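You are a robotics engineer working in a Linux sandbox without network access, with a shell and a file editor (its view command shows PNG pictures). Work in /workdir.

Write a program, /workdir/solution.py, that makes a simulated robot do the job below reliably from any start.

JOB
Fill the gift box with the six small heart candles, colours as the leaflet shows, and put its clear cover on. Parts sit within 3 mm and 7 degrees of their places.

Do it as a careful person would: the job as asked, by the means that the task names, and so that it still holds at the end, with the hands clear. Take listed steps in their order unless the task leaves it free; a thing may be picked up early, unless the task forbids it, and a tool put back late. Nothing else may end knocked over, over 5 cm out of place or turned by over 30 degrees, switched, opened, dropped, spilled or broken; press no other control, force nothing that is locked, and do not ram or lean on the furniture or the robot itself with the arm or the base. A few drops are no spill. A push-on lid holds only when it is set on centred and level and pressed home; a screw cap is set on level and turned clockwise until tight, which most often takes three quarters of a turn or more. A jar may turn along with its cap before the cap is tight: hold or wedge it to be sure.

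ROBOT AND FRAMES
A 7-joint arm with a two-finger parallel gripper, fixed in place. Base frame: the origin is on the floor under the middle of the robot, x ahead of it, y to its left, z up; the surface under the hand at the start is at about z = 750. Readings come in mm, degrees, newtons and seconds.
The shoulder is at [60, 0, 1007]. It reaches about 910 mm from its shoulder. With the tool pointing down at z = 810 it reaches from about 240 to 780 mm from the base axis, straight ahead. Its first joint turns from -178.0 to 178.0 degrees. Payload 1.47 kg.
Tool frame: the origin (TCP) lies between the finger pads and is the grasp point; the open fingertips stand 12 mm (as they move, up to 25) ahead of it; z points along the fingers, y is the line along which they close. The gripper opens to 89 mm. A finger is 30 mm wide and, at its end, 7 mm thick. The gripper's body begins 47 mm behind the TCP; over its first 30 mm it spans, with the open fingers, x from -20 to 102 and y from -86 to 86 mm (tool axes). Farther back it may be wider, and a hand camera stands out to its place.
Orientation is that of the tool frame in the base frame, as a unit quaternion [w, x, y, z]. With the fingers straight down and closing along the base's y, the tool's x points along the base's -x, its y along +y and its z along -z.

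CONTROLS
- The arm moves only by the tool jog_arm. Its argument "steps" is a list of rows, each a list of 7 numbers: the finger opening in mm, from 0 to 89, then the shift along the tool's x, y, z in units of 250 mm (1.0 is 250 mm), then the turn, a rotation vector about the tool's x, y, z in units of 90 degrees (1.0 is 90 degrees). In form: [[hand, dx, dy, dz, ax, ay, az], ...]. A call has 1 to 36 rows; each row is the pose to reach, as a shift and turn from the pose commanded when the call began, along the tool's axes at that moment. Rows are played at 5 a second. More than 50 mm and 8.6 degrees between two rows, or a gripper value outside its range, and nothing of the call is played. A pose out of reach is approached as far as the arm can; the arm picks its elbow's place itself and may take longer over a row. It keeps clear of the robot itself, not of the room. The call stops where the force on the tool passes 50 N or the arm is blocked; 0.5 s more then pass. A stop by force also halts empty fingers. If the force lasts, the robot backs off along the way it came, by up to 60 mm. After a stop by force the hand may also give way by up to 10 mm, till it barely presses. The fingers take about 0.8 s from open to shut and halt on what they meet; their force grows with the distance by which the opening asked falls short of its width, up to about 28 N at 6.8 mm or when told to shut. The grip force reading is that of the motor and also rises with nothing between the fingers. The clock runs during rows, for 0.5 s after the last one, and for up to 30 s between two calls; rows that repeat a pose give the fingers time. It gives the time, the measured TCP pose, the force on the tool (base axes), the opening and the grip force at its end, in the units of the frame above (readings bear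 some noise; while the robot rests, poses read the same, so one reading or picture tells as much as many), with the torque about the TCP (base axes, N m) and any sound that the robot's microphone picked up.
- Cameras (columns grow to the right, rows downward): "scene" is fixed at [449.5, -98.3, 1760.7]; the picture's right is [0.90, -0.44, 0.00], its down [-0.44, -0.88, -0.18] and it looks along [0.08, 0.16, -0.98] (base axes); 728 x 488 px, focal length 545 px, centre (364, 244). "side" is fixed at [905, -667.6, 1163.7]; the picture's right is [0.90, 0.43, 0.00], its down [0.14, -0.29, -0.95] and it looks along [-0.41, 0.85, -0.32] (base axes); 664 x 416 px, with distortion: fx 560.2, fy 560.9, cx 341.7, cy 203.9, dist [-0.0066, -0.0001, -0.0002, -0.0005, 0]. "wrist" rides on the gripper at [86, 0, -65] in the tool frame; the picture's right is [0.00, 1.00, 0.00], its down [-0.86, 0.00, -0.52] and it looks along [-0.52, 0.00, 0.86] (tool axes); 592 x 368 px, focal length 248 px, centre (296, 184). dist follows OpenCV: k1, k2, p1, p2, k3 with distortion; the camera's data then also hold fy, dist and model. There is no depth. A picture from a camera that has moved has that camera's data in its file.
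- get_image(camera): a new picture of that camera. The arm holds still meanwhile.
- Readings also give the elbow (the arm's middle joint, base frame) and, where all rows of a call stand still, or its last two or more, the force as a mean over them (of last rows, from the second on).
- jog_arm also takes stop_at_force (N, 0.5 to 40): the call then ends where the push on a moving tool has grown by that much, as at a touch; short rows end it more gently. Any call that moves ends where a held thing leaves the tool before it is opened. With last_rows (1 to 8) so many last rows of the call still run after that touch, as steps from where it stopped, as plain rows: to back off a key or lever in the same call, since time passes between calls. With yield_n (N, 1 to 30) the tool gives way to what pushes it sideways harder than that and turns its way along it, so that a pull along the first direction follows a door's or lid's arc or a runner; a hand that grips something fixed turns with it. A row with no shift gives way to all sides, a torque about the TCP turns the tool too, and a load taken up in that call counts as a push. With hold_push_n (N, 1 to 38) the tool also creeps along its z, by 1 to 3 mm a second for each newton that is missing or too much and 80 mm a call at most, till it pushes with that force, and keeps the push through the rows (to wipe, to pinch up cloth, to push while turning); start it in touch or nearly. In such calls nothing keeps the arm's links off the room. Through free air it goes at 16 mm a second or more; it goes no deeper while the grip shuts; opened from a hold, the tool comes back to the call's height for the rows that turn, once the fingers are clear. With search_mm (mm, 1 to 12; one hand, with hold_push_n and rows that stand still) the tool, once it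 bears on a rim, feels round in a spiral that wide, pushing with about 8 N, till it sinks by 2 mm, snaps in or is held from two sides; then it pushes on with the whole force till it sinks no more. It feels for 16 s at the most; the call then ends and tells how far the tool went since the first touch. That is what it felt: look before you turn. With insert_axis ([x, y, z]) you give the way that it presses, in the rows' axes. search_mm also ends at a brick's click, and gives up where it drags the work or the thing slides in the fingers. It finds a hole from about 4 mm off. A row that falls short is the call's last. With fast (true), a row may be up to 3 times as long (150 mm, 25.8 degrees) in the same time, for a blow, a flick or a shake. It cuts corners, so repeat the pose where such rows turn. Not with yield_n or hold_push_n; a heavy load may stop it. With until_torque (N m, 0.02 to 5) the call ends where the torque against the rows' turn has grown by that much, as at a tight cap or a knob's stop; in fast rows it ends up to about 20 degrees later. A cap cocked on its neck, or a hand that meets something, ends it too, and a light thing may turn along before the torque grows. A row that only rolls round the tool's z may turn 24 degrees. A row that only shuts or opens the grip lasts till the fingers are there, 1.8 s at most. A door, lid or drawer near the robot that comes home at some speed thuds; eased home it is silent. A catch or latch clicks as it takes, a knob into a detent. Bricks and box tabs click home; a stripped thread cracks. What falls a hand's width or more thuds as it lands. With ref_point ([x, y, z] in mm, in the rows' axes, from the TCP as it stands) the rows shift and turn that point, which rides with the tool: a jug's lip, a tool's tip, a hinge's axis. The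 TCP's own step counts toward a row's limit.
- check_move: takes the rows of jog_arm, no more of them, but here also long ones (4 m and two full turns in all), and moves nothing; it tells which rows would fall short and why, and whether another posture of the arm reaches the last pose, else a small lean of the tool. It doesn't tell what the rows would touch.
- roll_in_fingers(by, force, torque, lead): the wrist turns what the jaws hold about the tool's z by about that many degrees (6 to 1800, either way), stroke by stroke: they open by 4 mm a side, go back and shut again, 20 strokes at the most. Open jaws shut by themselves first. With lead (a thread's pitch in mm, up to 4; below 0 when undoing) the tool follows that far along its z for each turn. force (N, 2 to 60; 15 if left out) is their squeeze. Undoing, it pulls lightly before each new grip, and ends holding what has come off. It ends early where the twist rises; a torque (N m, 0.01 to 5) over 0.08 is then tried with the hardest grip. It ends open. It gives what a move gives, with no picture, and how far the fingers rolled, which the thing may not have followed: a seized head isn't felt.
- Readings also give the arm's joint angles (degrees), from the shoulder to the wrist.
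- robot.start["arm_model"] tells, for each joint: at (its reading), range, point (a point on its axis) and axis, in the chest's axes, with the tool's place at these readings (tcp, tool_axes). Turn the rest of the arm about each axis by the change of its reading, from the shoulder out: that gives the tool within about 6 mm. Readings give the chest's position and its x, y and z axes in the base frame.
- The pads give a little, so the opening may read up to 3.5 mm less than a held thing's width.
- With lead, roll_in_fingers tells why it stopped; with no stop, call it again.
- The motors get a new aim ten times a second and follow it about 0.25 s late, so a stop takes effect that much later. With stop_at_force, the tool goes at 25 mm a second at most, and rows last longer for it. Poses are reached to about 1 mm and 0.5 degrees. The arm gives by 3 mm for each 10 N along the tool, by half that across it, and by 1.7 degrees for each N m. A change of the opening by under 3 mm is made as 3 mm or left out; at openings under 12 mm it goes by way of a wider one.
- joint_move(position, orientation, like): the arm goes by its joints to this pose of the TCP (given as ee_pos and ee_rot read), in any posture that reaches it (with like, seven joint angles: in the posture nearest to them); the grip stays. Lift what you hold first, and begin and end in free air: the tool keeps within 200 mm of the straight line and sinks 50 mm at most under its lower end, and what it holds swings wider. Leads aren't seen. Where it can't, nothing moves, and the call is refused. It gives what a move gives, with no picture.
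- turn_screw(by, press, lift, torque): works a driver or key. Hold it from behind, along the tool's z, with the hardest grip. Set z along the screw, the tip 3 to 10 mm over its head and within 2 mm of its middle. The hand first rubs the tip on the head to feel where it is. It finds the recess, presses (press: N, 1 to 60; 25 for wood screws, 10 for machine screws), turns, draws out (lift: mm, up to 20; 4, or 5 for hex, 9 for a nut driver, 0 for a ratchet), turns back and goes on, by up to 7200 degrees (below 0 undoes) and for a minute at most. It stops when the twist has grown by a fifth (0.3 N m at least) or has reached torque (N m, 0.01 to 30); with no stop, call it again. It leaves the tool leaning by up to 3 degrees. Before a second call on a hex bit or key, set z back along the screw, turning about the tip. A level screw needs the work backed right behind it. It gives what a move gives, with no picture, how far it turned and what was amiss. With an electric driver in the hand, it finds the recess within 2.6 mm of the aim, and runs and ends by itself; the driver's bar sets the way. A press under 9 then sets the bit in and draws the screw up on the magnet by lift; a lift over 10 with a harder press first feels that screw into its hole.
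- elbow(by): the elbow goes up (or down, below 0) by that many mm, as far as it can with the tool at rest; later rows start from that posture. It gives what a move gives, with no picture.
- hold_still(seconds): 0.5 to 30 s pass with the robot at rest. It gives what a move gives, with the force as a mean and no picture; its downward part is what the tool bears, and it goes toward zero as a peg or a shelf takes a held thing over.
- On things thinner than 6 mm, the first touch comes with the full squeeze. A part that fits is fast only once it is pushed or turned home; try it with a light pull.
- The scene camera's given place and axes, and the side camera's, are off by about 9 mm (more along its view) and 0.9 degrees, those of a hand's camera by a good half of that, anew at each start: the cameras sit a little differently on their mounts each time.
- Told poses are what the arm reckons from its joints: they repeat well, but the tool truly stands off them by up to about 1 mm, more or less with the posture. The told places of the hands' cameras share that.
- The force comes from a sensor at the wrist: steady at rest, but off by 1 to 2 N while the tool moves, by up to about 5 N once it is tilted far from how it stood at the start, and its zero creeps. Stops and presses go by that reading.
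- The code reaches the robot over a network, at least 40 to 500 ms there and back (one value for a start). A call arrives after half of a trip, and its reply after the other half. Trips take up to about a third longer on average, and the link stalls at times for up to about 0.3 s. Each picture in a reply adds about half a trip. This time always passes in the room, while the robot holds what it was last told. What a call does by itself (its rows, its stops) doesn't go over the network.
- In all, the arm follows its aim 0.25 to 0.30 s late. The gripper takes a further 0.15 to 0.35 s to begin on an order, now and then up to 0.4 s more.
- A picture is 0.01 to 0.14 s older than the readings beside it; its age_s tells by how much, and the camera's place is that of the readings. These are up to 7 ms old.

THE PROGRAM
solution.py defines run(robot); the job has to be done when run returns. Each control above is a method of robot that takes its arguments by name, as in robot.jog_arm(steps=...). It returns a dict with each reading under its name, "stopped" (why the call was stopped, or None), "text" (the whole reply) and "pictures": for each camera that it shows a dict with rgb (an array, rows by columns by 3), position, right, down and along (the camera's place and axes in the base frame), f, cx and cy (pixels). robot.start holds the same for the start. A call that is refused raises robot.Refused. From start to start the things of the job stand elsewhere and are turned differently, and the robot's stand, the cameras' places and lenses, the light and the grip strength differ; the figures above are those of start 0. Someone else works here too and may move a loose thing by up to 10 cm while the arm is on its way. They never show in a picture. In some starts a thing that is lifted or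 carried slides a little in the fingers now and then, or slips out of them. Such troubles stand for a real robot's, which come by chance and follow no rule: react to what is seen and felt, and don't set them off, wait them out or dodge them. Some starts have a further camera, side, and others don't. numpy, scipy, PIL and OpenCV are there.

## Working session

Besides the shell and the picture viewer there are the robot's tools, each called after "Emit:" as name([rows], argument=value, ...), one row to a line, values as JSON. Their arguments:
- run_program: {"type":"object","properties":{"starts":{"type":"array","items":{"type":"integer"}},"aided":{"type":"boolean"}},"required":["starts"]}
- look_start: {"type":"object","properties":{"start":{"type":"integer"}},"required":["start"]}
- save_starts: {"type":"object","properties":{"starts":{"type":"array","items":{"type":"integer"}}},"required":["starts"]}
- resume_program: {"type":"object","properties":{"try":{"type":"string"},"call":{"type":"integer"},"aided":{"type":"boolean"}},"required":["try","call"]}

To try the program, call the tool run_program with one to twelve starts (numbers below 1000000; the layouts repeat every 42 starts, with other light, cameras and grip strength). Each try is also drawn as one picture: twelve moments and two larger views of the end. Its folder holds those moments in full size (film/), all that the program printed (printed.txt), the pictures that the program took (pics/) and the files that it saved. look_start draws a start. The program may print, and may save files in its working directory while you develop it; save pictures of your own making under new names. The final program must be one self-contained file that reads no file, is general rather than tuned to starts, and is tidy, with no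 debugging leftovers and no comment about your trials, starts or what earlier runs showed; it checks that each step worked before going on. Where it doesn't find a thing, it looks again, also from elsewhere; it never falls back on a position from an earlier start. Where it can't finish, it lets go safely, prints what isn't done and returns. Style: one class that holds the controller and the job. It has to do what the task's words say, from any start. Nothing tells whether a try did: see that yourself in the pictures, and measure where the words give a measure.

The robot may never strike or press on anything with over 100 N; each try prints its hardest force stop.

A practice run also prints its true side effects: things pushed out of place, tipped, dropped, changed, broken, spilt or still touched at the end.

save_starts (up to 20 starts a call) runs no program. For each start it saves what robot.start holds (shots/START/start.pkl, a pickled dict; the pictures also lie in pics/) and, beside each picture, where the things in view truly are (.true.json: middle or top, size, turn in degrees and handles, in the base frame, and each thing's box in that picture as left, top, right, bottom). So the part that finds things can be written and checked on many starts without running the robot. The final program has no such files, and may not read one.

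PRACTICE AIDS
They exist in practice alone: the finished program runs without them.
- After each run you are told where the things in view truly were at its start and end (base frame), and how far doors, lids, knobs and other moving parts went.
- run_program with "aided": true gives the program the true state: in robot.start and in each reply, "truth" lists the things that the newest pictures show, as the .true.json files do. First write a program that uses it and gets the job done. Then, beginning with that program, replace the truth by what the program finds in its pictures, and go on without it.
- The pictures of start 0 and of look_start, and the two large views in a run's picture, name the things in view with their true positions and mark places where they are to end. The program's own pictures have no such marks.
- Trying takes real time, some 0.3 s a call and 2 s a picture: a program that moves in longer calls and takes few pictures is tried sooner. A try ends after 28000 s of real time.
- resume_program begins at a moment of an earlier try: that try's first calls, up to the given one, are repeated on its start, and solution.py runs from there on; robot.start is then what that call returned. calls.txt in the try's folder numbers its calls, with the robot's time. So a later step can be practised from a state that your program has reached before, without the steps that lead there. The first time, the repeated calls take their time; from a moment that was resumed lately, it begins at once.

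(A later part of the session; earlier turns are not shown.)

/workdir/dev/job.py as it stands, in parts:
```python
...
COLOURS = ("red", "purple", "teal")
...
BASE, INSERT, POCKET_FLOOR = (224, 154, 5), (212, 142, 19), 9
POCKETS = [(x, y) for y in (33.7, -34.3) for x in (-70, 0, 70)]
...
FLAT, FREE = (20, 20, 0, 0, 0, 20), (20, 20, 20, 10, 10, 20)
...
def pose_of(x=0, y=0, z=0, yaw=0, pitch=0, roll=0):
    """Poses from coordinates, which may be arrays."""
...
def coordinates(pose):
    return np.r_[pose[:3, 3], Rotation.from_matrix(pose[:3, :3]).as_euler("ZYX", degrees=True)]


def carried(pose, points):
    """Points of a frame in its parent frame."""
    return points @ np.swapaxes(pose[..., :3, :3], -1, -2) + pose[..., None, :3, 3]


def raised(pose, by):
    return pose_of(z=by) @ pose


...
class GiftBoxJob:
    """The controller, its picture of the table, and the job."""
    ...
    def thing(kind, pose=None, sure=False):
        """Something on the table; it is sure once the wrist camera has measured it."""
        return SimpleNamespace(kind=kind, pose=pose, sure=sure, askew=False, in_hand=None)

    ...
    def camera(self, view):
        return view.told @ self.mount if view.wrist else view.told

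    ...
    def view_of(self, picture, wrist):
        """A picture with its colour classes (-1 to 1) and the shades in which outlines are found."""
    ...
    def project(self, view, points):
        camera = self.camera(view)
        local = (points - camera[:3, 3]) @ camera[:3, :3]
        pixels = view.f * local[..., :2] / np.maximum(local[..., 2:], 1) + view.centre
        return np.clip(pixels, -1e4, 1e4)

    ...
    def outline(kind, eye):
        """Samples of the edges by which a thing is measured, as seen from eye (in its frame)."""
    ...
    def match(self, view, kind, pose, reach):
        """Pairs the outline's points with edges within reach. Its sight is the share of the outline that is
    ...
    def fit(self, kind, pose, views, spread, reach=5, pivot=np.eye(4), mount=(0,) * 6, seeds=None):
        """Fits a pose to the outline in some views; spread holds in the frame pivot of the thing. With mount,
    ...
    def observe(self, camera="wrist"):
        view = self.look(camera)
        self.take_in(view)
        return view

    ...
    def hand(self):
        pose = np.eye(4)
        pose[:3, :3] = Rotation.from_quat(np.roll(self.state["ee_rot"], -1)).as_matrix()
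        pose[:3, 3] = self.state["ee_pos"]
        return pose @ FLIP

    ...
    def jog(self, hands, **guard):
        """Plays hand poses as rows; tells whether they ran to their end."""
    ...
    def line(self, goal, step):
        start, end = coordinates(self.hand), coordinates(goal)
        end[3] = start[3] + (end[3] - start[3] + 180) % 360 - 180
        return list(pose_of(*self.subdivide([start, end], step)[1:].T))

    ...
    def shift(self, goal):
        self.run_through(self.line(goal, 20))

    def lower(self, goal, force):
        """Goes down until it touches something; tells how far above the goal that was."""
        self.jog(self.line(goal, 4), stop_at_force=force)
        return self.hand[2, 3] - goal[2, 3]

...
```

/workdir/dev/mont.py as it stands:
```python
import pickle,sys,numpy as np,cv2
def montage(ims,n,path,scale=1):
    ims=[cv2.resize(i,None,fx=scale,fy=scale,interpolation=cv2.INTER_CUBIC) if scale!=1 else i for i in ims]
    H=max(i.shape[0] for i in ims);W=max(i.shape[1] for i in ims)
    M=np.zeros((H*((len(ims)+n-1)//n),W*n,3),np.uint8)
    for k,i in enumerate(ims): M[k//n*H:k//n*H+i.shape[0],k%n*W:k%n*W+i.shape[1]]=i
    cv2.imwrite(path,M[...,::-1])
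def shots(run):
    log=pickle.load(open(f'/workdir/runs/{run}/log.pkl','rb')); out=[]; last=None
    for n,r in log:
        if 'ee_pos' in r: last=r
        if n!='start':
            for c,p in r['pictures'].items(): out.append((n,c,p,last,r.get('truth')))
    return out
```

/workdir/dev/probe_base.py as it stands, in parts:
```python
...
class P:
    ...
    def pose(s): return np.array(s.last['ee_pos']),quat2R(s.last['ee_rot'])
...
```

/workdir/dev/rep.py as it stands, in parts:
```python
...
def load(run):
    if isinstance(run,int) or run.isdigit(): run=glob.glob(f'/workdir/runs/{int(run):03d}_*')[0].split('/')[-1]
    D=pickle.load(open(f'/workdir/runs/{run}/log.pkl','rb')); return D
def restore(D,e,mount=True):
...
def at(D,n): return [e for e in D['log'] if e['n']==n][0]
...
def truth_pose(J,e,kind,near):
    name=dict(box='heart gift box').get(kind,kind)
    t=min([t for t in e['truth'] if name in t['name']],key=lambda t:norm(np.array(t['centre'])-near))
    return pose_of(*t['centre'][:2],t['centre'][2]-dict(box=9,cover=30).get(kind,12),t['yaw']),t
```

View /workdir/dev/v/a.png

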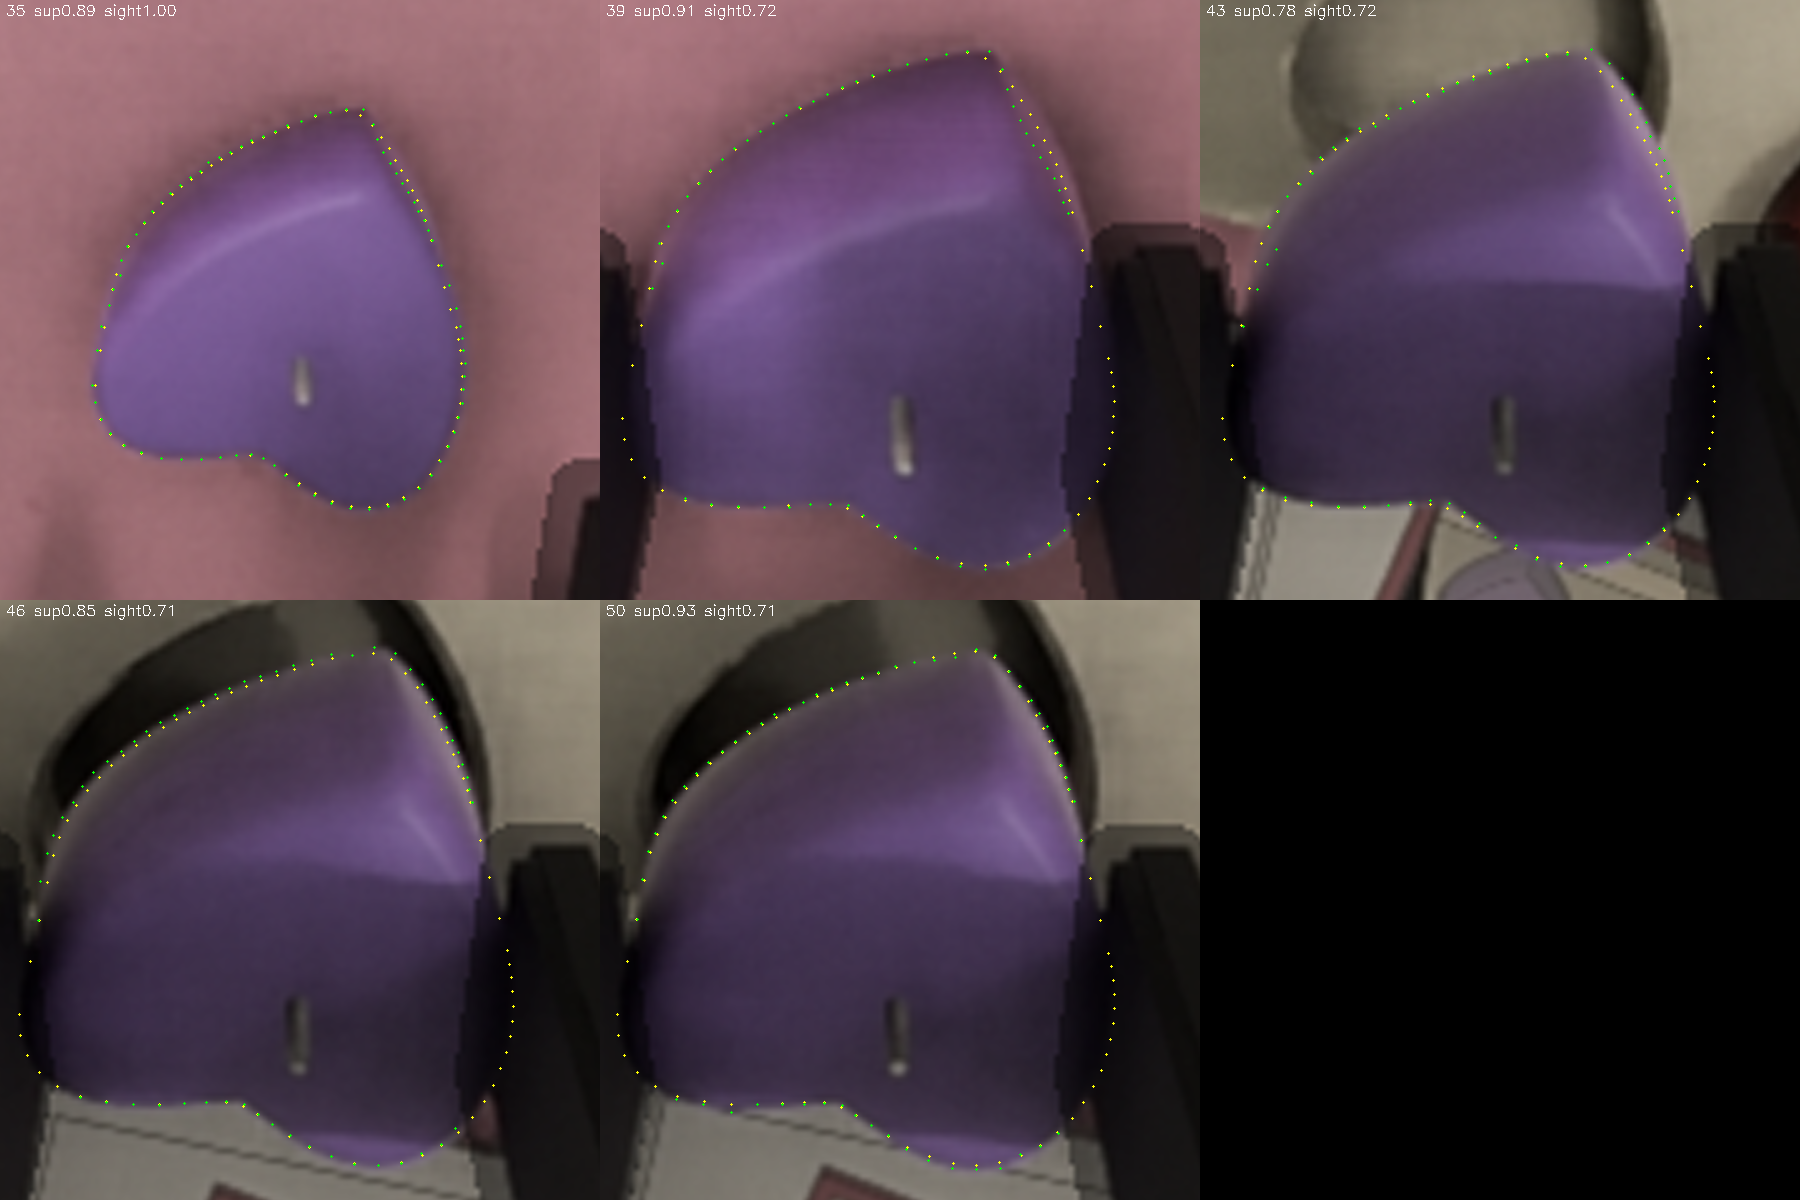

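```bash
cd /workdir/dev; cat > t3.py <<'E'
from rep import *
def full(J,v,kind,pose,K=2,reach=3):
    E=J.outline(kind,(inv(pose)@J.camera(v))[:3,3]); u=J.project(v,carried(pose,E[:,:3])); m=J.match(v,kind,pose,reach)
    im=cv2.resize(v.rgb,None,fx=K,fy=K,interpolation=cv2.INTER_CUBIC)
    for p in u: cv2.circle(im,tuple(np.round((p+.5)*K-.5).astype(int)),1,(255,255,0),-1)
    for p in m.pixels: cv2.circle(im,tuple(np.round((p+.5)*K-.5).astype(int)),1,(0,255,0),-1)
    return im
if __name__=='__main__':
  ims=[]
  for r,n in (('009_start3',43),('009_start3',46),('009_start0',140),('009_start2',667)):
    D=load(r); e=at(D,n); J,v=restore(D,e)
    p=J.fit('box',J.box.pose,[v],FLAT,3); ims.append(full(J,v,'box',p)[:, 100:-100])
  montage(ims,2,'v/a.png')
E
python t3.py
```

```text
(no output)
```

View /workdir/dev/v/a.png

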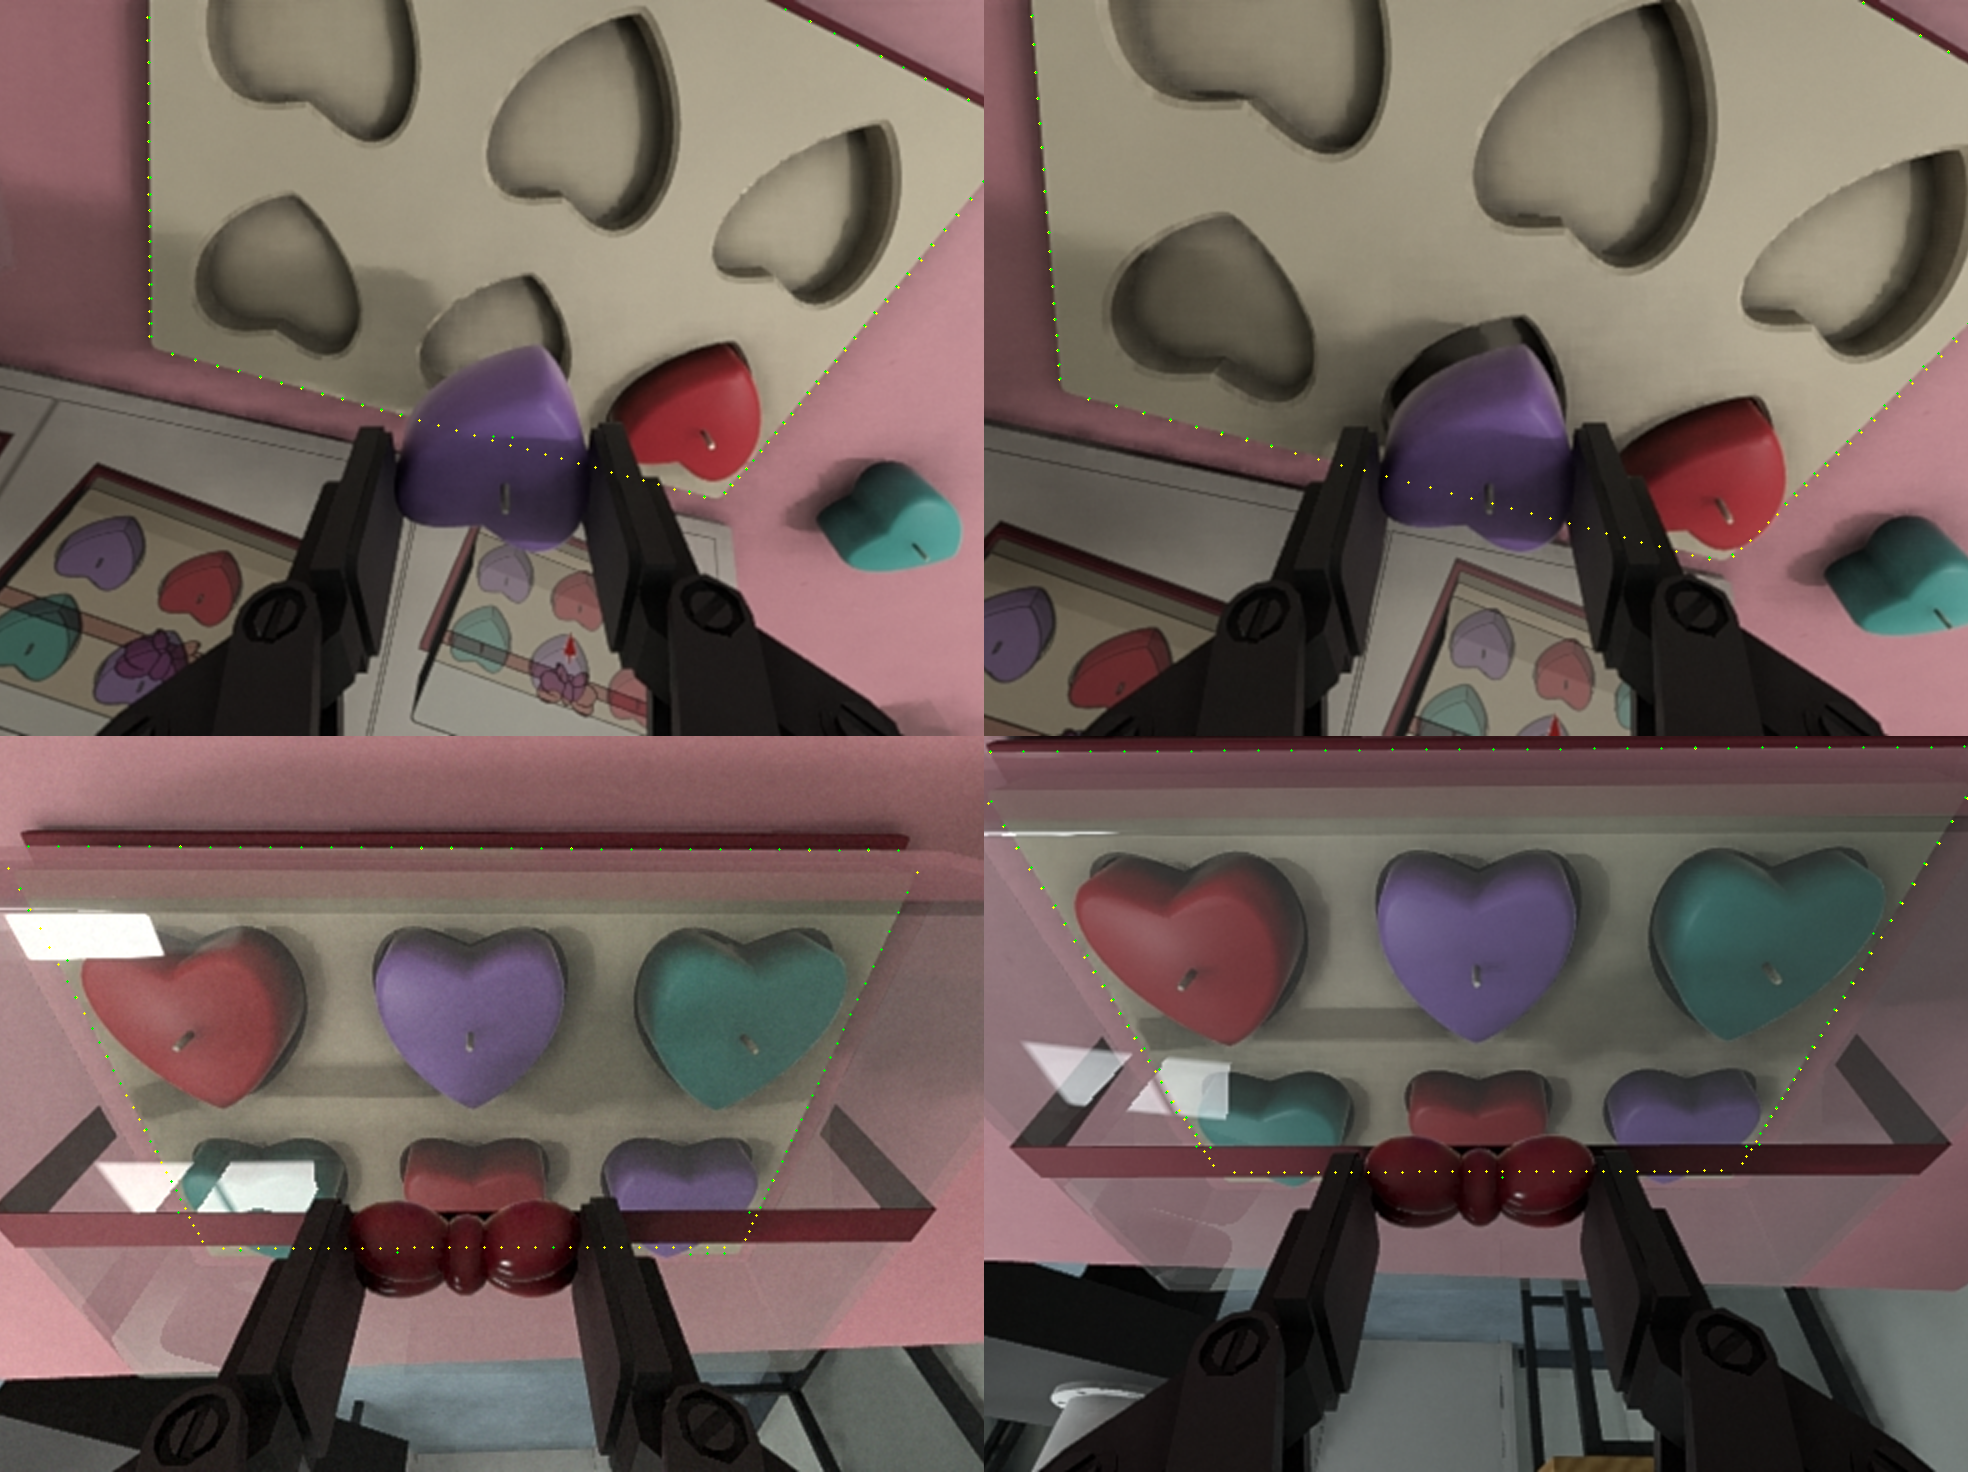

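```bash
cd /workdir/dev; cat > t4.py <<'E'
from rep import *
import sys
rows=[]
for r in sys.argv[1:]:
    D=load(r); L=D['log']; ref=None
    for i,e in enumerate(L):
        if e['step']=='pick':
            J,v=restore(D,e); cs=[c for c in J.candles]
            c=min([*cs,J.cover],key=lambda c:norm(c.pose[:3,3]-v.hand[:3,3])); ref=None
            if c.kind=='cover': continue
            hov=c.pose; p=J.fit(c.kind,c.pose,[v],FLAT); ref=inv(v.hand)@p; k=0
            tp,t=truth_pose(J,e,c.kind,p[:3,3]); H=pose_of(yaw=coordinates(v.hand)[3])[:3,:3]
            gerr=(p[:3,3]-tp[:3,3])@H; hovref=inv(v.hand)@hov; herr=(hov[:3,3]-tp[:3,3])@H
        if e['step']=='insert' and e['held'] and ref is not None and k<2:
            k+=1
            J,v=restore(D,e); kind=J.held.kind; p=v.hand@ref
            tp,t=truth_pose(J,e,kind,p[:3,3]); H=pose_of(yaw=coordinates(v.hand)[3])[:3,:3]
            mid=lambda p:(carried(p,np.array([[0,0,12.]]))[0]-t['centre'])@H
            grip=inv(ref); pivot=pose_of(*carried(grip,np.array([[0,0,-18.]]))[0],coordinates(grip)[3])
            q=J.fit(kind,p,[v],(2,2,0,0,0,3),2,pivot)
            f=J.fit(kind,p,[v],(2,2,5,0,0,3),2,pivot)
            b=J.fit('box',J.box.pose,[v],FLAT,3); tb,_=truth_pose(J,e,'box',b[:3,3])
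            rows.append((r,kind,k,np.r_[herr[:2],gerr[:2],mid(p),mid(q)[:2],mid(f),((b[:3,3]-tb[:3,3])@H)[:2]]))
print('                 hover(2) grip(2) ref(3) zfixed(2) free(3) box(2)')
for r in sys.argv[1:]:
  for kind in COLOURS:
    for k in(1,2):
      A=np.array([x[3] for x in rows if x[0]==r and x[1]==kind and x[2]==k])
      if len(A): print(r,f'{kind:7}',k,f'{len(A):2}',A.mean(0))
A=np.array([x[3] for x in rows]); print(A.mean(0),A.std(0))
E
python t4.py 009_start0 009_start1 009_start2 009_start3 008_start24
```

```text
                 hover(2) grip(2) ref(3) zfixed(2) free(3) box(2)
009_start0 red     1  2 [ 0.3 -0.2  0.2 -1.2 -0.2  0.1  0.3 -0.2  0.2  0.1  0.2  0.5 -0.4  0.8]
009_start0 red     2  2 [ 0.3 -0.2  0.2 -1.2  0.4 -0.   0.7  0.4  0.1  1.2  0.   1.3 -0.2  0.7]
009_start0 purple  1  2 [ 0.7  0.1  0.9 -0.6  0.5  0.1  0.3  0.4 -0.1  0.9 -0.1  0.8 -0.5  0.4]
009_start0 purple  2  2 [ 0.7  0.1  0.9 -0.6  0.1  0.7  0.3 -0.1  0.7  1.3  0.6  1.4 -0.6  0.5]
009_start0 teal    1  2 [ 0.1  0.   0.1 -0.2 -0.1  0.3 -0.2 -0.1  0.2  0.1  0.2 -0.1 -0.4  0.4]
009_start0 teal    2  2 [ 0.1  0.   0.1 -0.2  0.3  0.7  0.2  0.1  0.7  0.3  0.7  0.3 -0.4  0.3]
009_start1 red     1  2 [ 0.2  0.3  0.4 -0.   0.3  0.6 -0.1  0.5  0.3  1.2  0.3  0.8 -0.  -0.1]
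009_start1 red     2  2 [ 0.2  0.3  0.4 -0.   0.   0.7  0.6  0.2  1.   0.7  1.   1.2 -0.1 -0. ]
009_start1 purple  1  5 [-0.4  0.1 -0.4 -0.1 -0.6  0.1  0.1 -0.2 -0.3  0.8 -0.2  1.1 -0.3 -0.1]
009_start1 purple  2  5 [-0.4  0.1 -0.4 -0.1 -0.3  0.1  0.3  0.4 -0.2  1.9 -0.1  2.  -0.3 -0.1]
009_start1 teal    1  2 [ 0.5 -0.3  0.6  0.2  0.7  0.1 -0.1  0.6  0.1  0.9  0.1  0.2  0.7  0.4]
009_start1 teal    2  2 [ 0.5 -0.3  0.6  0.2  0.5 -0.3 -0.   0.5 -0.3  0.6 -0.3 -0.   0.5  0.3]
009_start2 red     1  2 [ 0.1  0.1  0.1 -0.3  0.7 -0.7  0.1  0.6 -0.7  0.7 -0.7  0.2 -0.6  0.4]
009_start2 red     2  2 [ 0.1  0.1  0.1 -0.3  0.6 -0.2  0.6  0.6 -0.1  1.3 -0.1  1.2 -0.7  0.6]
009_start2 purple  1 13 [-0.2 -0.2  0.3 -0.   0.5 -0.  -0.2  0.7 -0.4  1.2 -0.3  0.6  0.8  0.1]
009_start2 purple  2 13 [-0.2 -0.2  0.3 -0.   0.4 -0.2 -0.1  0.8 -0.3  1.9 -0.3  1.2  0.5 -0.2]
009_start2 teal    1  2 [ 0.9  0.3  1.  -0.2  0.4 -0.3  0.7 -0.1 -0.1  0.  -0.1  0.7 -0.1 -0.4]
009_start2 teal    2  2 [ 0.9  0.3  1.  -0.2  1.1 -0.6  0.3  1.  -0.5  1.  -0.5  0.4  0.2 -0.6]
009_start3 red     1  1 [ 1.1  0.3  1.4 -0.7  0.4 -1.3  0.9  0.4 -1.5  0.2 -1.5  0.6 -0.2 -0.4]
009_start3 red     2  1 [ 1.1  0.3  1.4 -0.7  0.3 -1.3  0.8  0.3 -1.9  2.  -1.4  2.1  0.1 -0.1]
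009_start3 purple  1 14 [-0.6  0.3  0.1 -0.7  0.4 -1.1  0.3  0.6 -1.4  0.8 -1.3  0.6 -0.3 -0.8]
009_start3 purple  2 14 [-0.6  0.3  0.1 -0.7  0.2 -1.2  0.4  0.8 -1.4  1.9 -1.4  1.7 -0.4 -1.1]
008_start24 red     1  1 [ 1.2 -0.3  1.3 -0.5 -0.5 -0.8 -0.  -0.4 -0.8 -0.2 -0.7  0.2 -0.8 -0.5]
008_start24 red     2  1 [ 1.2 -0.3  1.3 -0.5 -0.5 -0.8  0.6 -0.4 -0.9  0.4 -1.   1.3 -0.9 -0.8]
008_start24 purple  1  1 [ 0.1 -0.1  0.6 -0.2  0.4  1.1  0.2  0.4  0.8  0.9  0.7  0.8  0.4  0.9]
008_start24 purple  2  1 [ 0.1 -0.1  0.6 -0.2  0.8  1.7  0.2  1.   2.1  1.3  2.1  0.6  0.1  0.9]
[-0.1  0.1  0.3 -0.4  0.3 -0.3  0.2  0.5 -0.5  1.2 -0.5  0.9 -0.  -0.2] [0.7 0.6 0.6 0.6 0.6 0.8 0.4 0.5 0.8 0.7 0.8 0.6 0.7 0.7]
```

```bash
cd /workdir/dev; cat > exp1.py <<'E'

import pickle
np.set_printoptions(precision=2, suppress=True, linewidth=200)
def run(robot):
    D=pickle.load(open('/workdir/runs/009_start3/log.pkl','rb'))
    e=[e for e in D['log'] if e['n']==43][0]
    J=GiftBoxJob(SimpleNamespace(start=D['start'])); J.robot=robot; J.state=robot.start; J.mount=e['mount']; J.calibrated=True
    T=[J.thing(k,p,s) for k,p,s,h in e['things']]
    J.box,J.cover,J.leaflet=T[:3]; J.candles=T[3:]; J.filled=list(e['filled']); J.plan=e['plan']; J.table=D['table'].copy()
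    k,p,s,h=e['held']; J.held=J.thing(k,p,s); J.held.in_hand=h; J.opening=31
    J.state=robot.hold_still(seconds=0.5); print(J.state['text'])
    slot=pose_of(*POCKETS[1],POCKET_FLOOR)
    for d,a in [(0,0)]+[(3,a) for a in range(0,360,45)]+[(2,a) for a in range(0,360,90)]:
        goal=J.box.pose@slot@pose_of(d*np.cos(np.radians(a)),d*np.sin(np.radians(a)))
        grasp=inv(h); R=J.box.pose[:3,:3]
        err=lambda g:(J.hand@h-g)[:3,3]@R
        J.shift(raised(goal,19)@grasp); e1=err(raised(goal,19))
        J.observe(); goal=J.box.pose@slot@pose_of(d*np.cos(np.radians(a)),d*np.sin(np.radians(a)))
        J.shift(raised(goal,14)@grasp); e2=err(raised(goal,14))
        F0,T0=np.array(J.state['contact_force']),np.array(J.state['wrist_torque'])
        left=J.lower(raised(goal,-3)@grasp,4); e3=err(goal)
        F1,T1=np.array(J.state['contact_force'])-F0,np.array(J.state['wrist_torque'])-T0
        J.jog([J.hand]*4,hold_push_n=5)
        F2,T2=np.array(J.state['contact_force'])-F0,np.array(J.state['wrist_torque'])-T0
        def lever(F,T):
            r0=(J.hand@h)[:3,3]-J.hand[:3,3]; M=T*1000-np.cross(r0,F)
            r=np.array([-M[1],M[0],0])/F[2]@R
            return f"F{F@R} T{T*1000} lever {norm(r):.0f}@{np.degrees(np.arctan2(r[1],r[0]))%360:.0f}"
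        print(d,a,'e',e1,e2,e3,'box',coordinates(J.box.pose)[[0,1,3]],'\n    ',lever(F1,T1),'\n    ',lever(F2,T2),err(goal))
        J.shift(raised(J.hand,8))
E
cat job.py exp1.py > ../solution.py; sed -n 40,46p ../runs/009_start3/calls.txt | cut -c1-150
```

```text
40 82.9 s jog_arm
41 87.9 s jog_arm
42 92.2 s jog_arm
43 92.4 s get_image
44 93.6 s jog_arm
45 94.9 s jog_arm
46 95.0 s get_image
```

Emit:
resume_program(try="009_start3", call=42, aided=true)

```text
start 3: the program crashed; ended at 145 s after 49 calls; force stops 0; side effects: hb heart1 is still touched; picture: runs/010_start3/film.png
truly, at the start (base frame, mm): heart gift box middle [641.0, 175.0, 759.0], turned -45.0 degrees; small red heart candle middle [579.0, 50.0, 762.0], turned 109.0 degrees; small purple heart candle middle [574.0, 466.0, 762.0], turned -142.0 degrees; small teal heart candle middle [549.0, 362.0, 762.0], turned -137.0 degrees; small teal heart candle middle [354.0, 263.0, 762.0], turned -133.0 degrees; small red heart candle middle [462.0, 263.0, 762.0], turned -124.0 degrees; small purple heart candle middle [401.0, 188.0, 762.0], turned -145.0 degrees; clear gift box cover middle [783.0, -17.0, 780.0], turned 47.0 degrees
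truly, at the end (base frame, mm): heart gift box middle [642.0, 179.0, 759.0], turned -45.0 degrees; small red heart candle middle [579.0, 50.0, 762.0], turned 109.0 degrees; small purple heart candle middle [665.0, 202.0, 775.0], turned -46.0 degrees; small teal heart candle middle [549.0, 362.0, 762.0], turned -137.0 degrees; small teal heart candle middle [354.0, 263.0, 762.0], turned -133.0 degrees; small red heart candle middle [617.0, 252.0, 771.0], turned -44.0 degrees; small purple heart candle middle [401.0, 188.0, 762.0], turned -145.0 degrees; clear gift box cover middle [783.0, -17.0, 780.0], turned 47.0 degrees; gift box leaflet middle [835.0, 267.0, 883.0], turned -43.0 degrees; toy frog middle [530.0, 605.0, 814.0], turned -59.0 degrees
position: [0.0, 0.0, 1006.9]
chest axes: [[1.0, 0.0, 0.0], [0.0, 1.0, 0.0], [0.0, 0.0, 1.0]]
0 0 e [-0.28 -0.32 -0.3 ] [0.35 0.36 0.44] [-0.1   0.26  9.33] box [641.58 177.29 -45.22] 
     F[-0.07 -0.07  0.2 ] T[  0. -10.   0.] lever 75@49 
     F[-0.84 -2.69  5.6 ] T[100.  90.  50.] lever 32@123 [0.5  0.91 9.1 ]
3 0 e [ 0.68 -0.21  0.17] [-0.27  0.03 -0.74] [-0.27  0.4   9.07] box [642.38 178.05 -45.34] 
     F[ 0.14  0.   -0.2 ] T[20.  0.  0.] lever 116@328 
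     F[ 0.21  0.07 -0.2 ] T[20. 20.  0.] lever 182@7 [-0.19 -0.08  5.17]
3 45 e [ 0.34 -0.44  0.35] [ 0.44  0.58 -0.03] [-0.27  0.29  9.97] box [644.35 178.95 -45.42] 
     F[-0.28 -0.    0.8 ] T[-20.  10.  20.] lever 29@322 
     F[-0.49 -0.22  3.7 ] T[-70. -70.  20.] lever 34@18 [0.05 0.69 9.84]
3 90 e [-0.05  0.17 -0.25] [ 0.01 -0.13  0.35] [0.22 0.11 9.75] box [644.46 179.08 -45.46] 
     F[0.  0.  0.6] T[10. 10.  0.] lever 24@160 
     F[-0.91 -1.92  5.  ] T[-30.  60. -20.] lever 10@69 [0.58 0.54 9.73]
3 135 e [-0.26  0.25  0.55] [ 0.13 -0.33 -0.28] [ 0.22 -0.47  9.6 ] box [645.1  179.01 -45.4 ] 
     F[-0.28  0.14  0.7 ] T[-40. -30.   0.] lever 87@355 
     F[-0.9  -1.78  4.9 ] T[-60. -40. -30.] lever 29@40 [0.27 0.08 9.6 ]
3 180 e [-0.03  0.49  0.43] [-0.21  0.24 -0.65] [ 0.84 -0.33  9.65] box [644.74 178.93 -45.41] 
     F[ 0.07 -0.07  0.6 ] T[-20.  10.   0.] lever 24@291 
     F[-0.48 -1.77  4.5 ] T[ 50. 130.  40.] lever 25@157 [0.78 0.05 9.55]
3 225 e [-0.18 -0.58 -0.4 ] [-0.6  -0.06  0.73] [0.31 1.01 9.43] box [644.93 179.24 -45.39] 
     F[ 0.78 -0.49  0.7 ] T[20. 30. 10.] lever 93@165 
     F[ 1.84 -0.27  4.5 ] T[30. 60. 30.] lever 29@168 [1.2  0.6  7.87]
3 270 e [0.77 0.38 0.28] [-0.25  0.34 -0.58] [0.17 0.64 0.18] box [642.97 180.11 -45.2 ] 
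     F[-0.63 -0.22  4.1 ] T[-60.  80. -20.] lever 14@284 
     F[-0.77 -0.78  5.4 ] T[-60. 140.   0.] lever 13@253 [0.17 0.78 0.18]
Traceback (most recent call last):
  File "solution.py", line 1167, in run
    J.shift(raised(J.hand,8))
    ~~~~~~~^^^^^^^^^^^^^^^^^^
  File "solution.py", line 760, in shift
    self.run_through(self.line(goal, 20))
    ~~~~~~~~~~~~~~~~^^^^^^^^^^^^^^^^^^^^^
  File "solution.py", line 757, in run_through
    raise RuntimeError("the arm did not reach its goal")
RuntimeError: the arm did not reach its goal
```

```bash
cd /workdir/dev; head -30 ../runs/010_start3/printed.txt | cut -c1-200; cat > exp1.py <<'E'

import pickle
np.set_printoptions(precision=2, suppress=True, linewidth=200)
def run(robot):
    D=pickle.load(open('/workdir/runs/009_start3/log.pkl','rb'))
    e=[e for e in D['log'] if e['n']==43][0]
    J=GiftBoxJob(SimpleNamespace(start=D['start'])); J.robot=robot; J.state=robot.start; J.mount=e['mount']; J.calibrated=True
    T=[J.thing(k,p,s) for k,p,s,h in e['things']]
    J.box,J.cover,J.leaflet=T[:3]; J.candles=T[3:]; J.filled=list(e['filled']); J.plan=e['plan']; J.table=D['table'].copy()
    k,p,s,h=e['held']; J.held=J.thing(k,p,s); J.held.in_hand=h; J.opening=31
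    slot=pose_of(*POCKETS[1],POCKET_FLOOR); grasp=inv(h)
    def look(tag):
        r=robot.get_image(camera='wrist'); v=J.view_of(r['pictures']['wrist'],True)
        cv2.imwrite(f'e_{tag}.png',r['pictures']['wrist']['rgb'][...,::-1])
        J.box.pose=J.fit('box',J.box.pose,[v],FLAT,5)
        tb=[t for t in r['truth'] if 'heart gift box' in t['name']][0]; tc=min([t for t in r['truth'] if 'purple' in t['name']],key=lambda t:norm(np.array(t['centre'])-J.hand[:3,3]))
        rel=inv(pose_of(*tb['centre'][:2],750,tb['yaw'])@slot)@pose_of(*tc['centre'],tc['yaw'])
        print(tag,'est',coordinates(inv(J.box.pose@slot)@v.hand@h),'true',coordinates(rel)[:4],tc['tilt'],'F',np.array(J.state['contact_force'])@J.box.pose[:3,:3],'box',coordinates(J.box.pose)[[0,1,3]],tb['centre'],tb['yaw'])
    look('top')
    goal=J.box.pose@slot@pose_of(0,-2.5)
    J.shift(raised(goal,16)@grasp); J.shift(raised(goal,14)@grasp); look('rim')
    print(J.lower(raised(goal,4)@grasp,4),J.state['text'][:400]); look('in')
    for rep in range(2):
      for a in (90,270,0,180):
        J.jog(J.line(J.box.pose@slot@pose_of(0,-1,4)@grasp,2))
        J.jog(J.line(J.box.pose@slot@pose_of(5*np.cos(np.radians(a)),-1+5*np.sin(np.radians(a)),4)@grasp,1)); look(f'{rep}_{a}')
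    for a in (12,-12):
        J.jog(J.line(J.box.pose@slot@pose_of(0,-1,4)@grasp,2))
        J.jog(J.line(J.box.pose@slot@pose_of(0,-1,4,a)@grasp,1)); look(f'yaw{a}')
E
cat job.py exp1.py > ../solution.py
```

```text
clock: 93.4
ee_pos: [672.8, 204.8, 841.3]
ee_rot: [0.003, -0.536, 0.844, 0.003]
contact_force: [0.0, 0.2, -0.1]
mean force: [-0.06, 0.05, -0.06]
wrist_torque: [-0.03, 0.0, 0.0]
grip_width: 46.7
finger_force: 27.9
joint angles: [10.5, 42.1, 11.2, 78.2, -8.2, 60.3, 138.1]
elbow: [289.0, 52.7, 1190.0]
chest position: [0.0, 0.0, 1006.9]
chest axes: [[1.0, 0.0, 0.0], [0.0, 1.0, 0.0], [0.0, 0.0, 1.0]]
0 0 e [-0.28 -0.32 -0.3 ] [0.35 0.36 0.44] [-0.1   0.26  9.33] box [641.58 177.29 -45.22] 
     F[-0.07 -0.07  0.2 ] T[  0. -10.   0.] lever 75@49 
     F[-0.84 -2.69  5.6 ] T[100.  90.  50.] lever 32@123 [0.5  0.91 9.1 ]
3 0 e [ 0.68 -0.21  0.17] [-0.27  0.03 -0.74] [-0.27  0.4   9.07] box [642.38 178.05 -45.34] 
     F[ 0.14  0.   -0.2 ] T[20.  0.  0.] lever 116@328 
     F[ 0.21  0.07 -0.2 ] T[20. 20.  0.] lever 182@7 [-0.19 -0.08  5.17]
3 45 e [ 0.34 -0.44  0.35] [ 0.44  0.58 -0.03] [-0.27  0.29  9.97] box [644.35 178.95 -45.42] 
     F[-0.28 -0.    0.8 ] T[-20.  10.  20.] lever 29@322 
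     F[-0.49 -0.22  3.7 ] T[-70. -70.  20.] lever 34@18 [0.05 0.69 9.84]
3 90 e [-0.05  0.17 -0.25] [ 0.01 -0.13  0.35] [0.22 0.11 9.75] box [644.46 179.08 -45.46] 
     F[0.  0.  0.6] T[10. 10.  0.] lever 24@160 
     F[-0.91 -1.92  5.  ] T[-30.  60. -20.] lever 10@69 [0.58 0.54 9.73]
3 135 e [-0.26  0.25  0.55] [ 0.13 -0.33 -0.28] [ 0.22 -0.47  9.6 ] box [645.1  179.01 -45.4 ] 
     F[-0.28  0.14  0.7 ] T[-40. -30.   0.] lever 87@355 
     F[-0.9  -1.78  4.9 ] T[-60. -40. -30.] lever 29@40 [0.27 0.08 9.6 ]
3 180 e [-0.03  0.49  0.43] [-0.21  0.24 -0.65] [ 0.84 -0.33  9.65] box [644.74 178.93 -45.41] 
     F[ 0.07 -0.07  0.6 ] T[-20.  10.   0.] lever 24@291 
     F[-0.48 -1.77  4.5 ] T[ 50. 130.  40.] lever 25@157 [0.78 0.05 9.55]
```

Emit:
resume_program(try="009_start3", call=42, aided=true)

```text
start 3: the program ran to its end; ended at 126 s after 36 calls; force stops 0; side effects: hb heart1 is still touched; picture: runs/011_start3/film.png
truly, at the start (base frame, mm): heart gift box middle [641.0, 175.0, 759.0], turned -45.0 degrees; small red heart candle middle [579.0, 50.0, 762.0], turned 109.0 degrees; small purple heart candle middle [574.0, 466.0, 762.0], turned -142.0 degrees; small teal heart candle middle [549.0, 362.0, 762.0], turned -137.0 degrees; small teal heart candle middle [354.0, 263.0, 762.0], turned -133.0 degrees; small red heart candle middle [462.0, 263.0, 762.0], turned -124.0 degrees; small purple heart candle middle [401.0, 188.0, 762.0], turned -145.0 degrees; clear gift box cover middle [783.0, -17.0, 780.0], turned 47.0 degrees
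truly, at the end (base frame, mm): heart gift box middle [637.0, 193.0, 759.0], turned -49.0 degrees; small red heart candle middle [579.0, 50.0, 762.0], turned 109.0 degrees; small purple heart candle middle [662.0, 214.0, 776.0], turned -52.0 degrees; small teal heart candle middle [549.0, 362.0, 762.0], turned -137.0 degrees; small teal heart candle middle [354.0, 263.0, 762.0], turned -133.0 degrees; small red heart candle middle [616.0, 267.0, 771.0], turned -48.0 degrees; small purple heart candle middle [401.0, 188.0, 762.0], turned -145.0 degrees; clear gift box cover middle [783.0, -17.0, 780.0], turned 47.0 degrees; gift box leaflet middle [835.0, 267.0, 883.0], turned -43.0 degrees; toy frog middle [530.0, 605.0, 814.0], turned -59.0 degrees; toy owl middle [573.0, 646.0, 846.0], turned -59.0 degrees
top est [ 0.56  0.4  45.48  0.06  0.11  0.25] true [-0.    1.66 57.   -1.  ] 0 F [-0.14  0.14 -0.1 ] box [641.47 177.2  -45.24] [642.0, 176.0, 759.0] -45.0
rim est [ 0.19 -2.31 13.56  0.18 -0.32  0.02] true [-0.71 -1.88 25.   -1.  ] 0 F [ 0.   0.  -0.1] box [641.34 177.26 -45.34] [642.0, 176.0, 759.0] -45.0
-0.23798537468519498 clock: 96.5
ee_pos: [670.6, 203.5, 799.3]
ee_rot: [0.002, -0.532, 0.847, 0.003]
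contact_force: [0.0, 0.2, 0.1]
wrist_torque: [-0.01, -0.03, 0.01]
grip_width: 46.7
finger_force: 28.3
joint angles: [10.8, 44.8, 10.3, 80.8, -8.3, 54.9, 138.6]
elbow: [297.0, 55.1, 1178.0]
joints allow a turn about the tool's z of: [60.0, -340.0]
chest position: [0.0, 0.0, 1006.9]
chest axes: [[1.0, 0.0, 0.0], [0.0, 1.
in est [ 0.4  -1.81  3.82 -0.29  0.14  0.27] true [-0.71 -1.88 15.   -2.  ] 0 F [-0.14  0.14  0.1 ] box [640.81 177.19 -45.38] [642.0, 176.0, 759.0] -45.0
0_90 est [ 0.53 -0.86  3.53  0.38  0.12  0.21] true [-0.    0.24 15.   -1.  ] 0 F [-0.28 -0.57 -0.1 ] box [643.17 181.06 -45.55] [644.0, 180.0, 759.0] -45.0
0_270 est [ 1.21 -2.58  3.57  0.36 -0.1  -0.37] true [ 0.15 -1.87 15.   -1.  ] 0 F [-0.22  0.63  0.2 ] box [639.81 179.98 -45.99] [641.0, 179.0, 759.0] -46.0
0_0 est [ 1.96 -1.55  3.79  0.44  0.1   0.34] true [ 0.85 -1.15 16.   -1.  ] 0 F [-0.71  0.26  0.  ] box [641.59 179.31 -46.53] [643.0, 178.0, 759.0] -46.0
0_180 est [-0.19 -1.24  3.94 -0.88  0.2  -0.14] true [-0.57 -1.18 16.   -2.  ] 0 F [0.27 0.43 0.5 ] box [637.95 183.61 -46.14] [639.0, 183.0, 759.0] -46.0
1_90 est [ 0.12 -0.82  3.68  0.38 -0.02  0.23] true [ 0.13 -0.46 15.   -1.  ] 0 F [ 0.22 -0.49  0.3 ] box [641.3  187.57 -46.42] [642.0, 187.0, 759.0] -46.0
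1_270 est [ 1.08 -2.6   3.8   0.76  0.19 -0.15] true [ 0.33 -2.56 15.    0.  ] 0 F [ 0.26  0.72 -0.1 ] box [637.62 186.45 -46.76] [639.0, 186.0, 759.0] -47.0
1_0 est [ 1.79 -1.76  3.65  0.53 -0.21 -0.34] true [ 0.28 -1.14 15.   -1.  ] 0 F [-0.5   0.19 -0.2 ] box [639.5  185.35 -47.36] [641.0, 184.0, 759.0] -47.0
1_180 est [-0.05 -1.13  3.48 -0.56 -0.2  -0.01] true [-0.45 -0.46 15.   -2.  ] 0 F [ 0.09 -0.49  0.3 ] box [636.19 189.2  -47.03] [637.0, 188.0, 759.0] -47.0
yaw12 est [ 0.66 -1.77  4.07  4.27  0.37 -0.18] true [-0.19 -1.68 15.    3.  ] 0 F [-0.51 -0.16  0.3 ] box [639.03 188.32 -39.2 ] [640.0, 188.0, 759.0] -39.0
yaw-12 est [ 0.78 -1.84  5.28 -2.19 -0.34  0.05] true [ 0.55 -1.06 17.   -3.  ] 0 F [ 0.37 -0.19  0.1 ] box [636.79 193.42 -48.62] [637.0, 193.0, 759.0] -49.0
```

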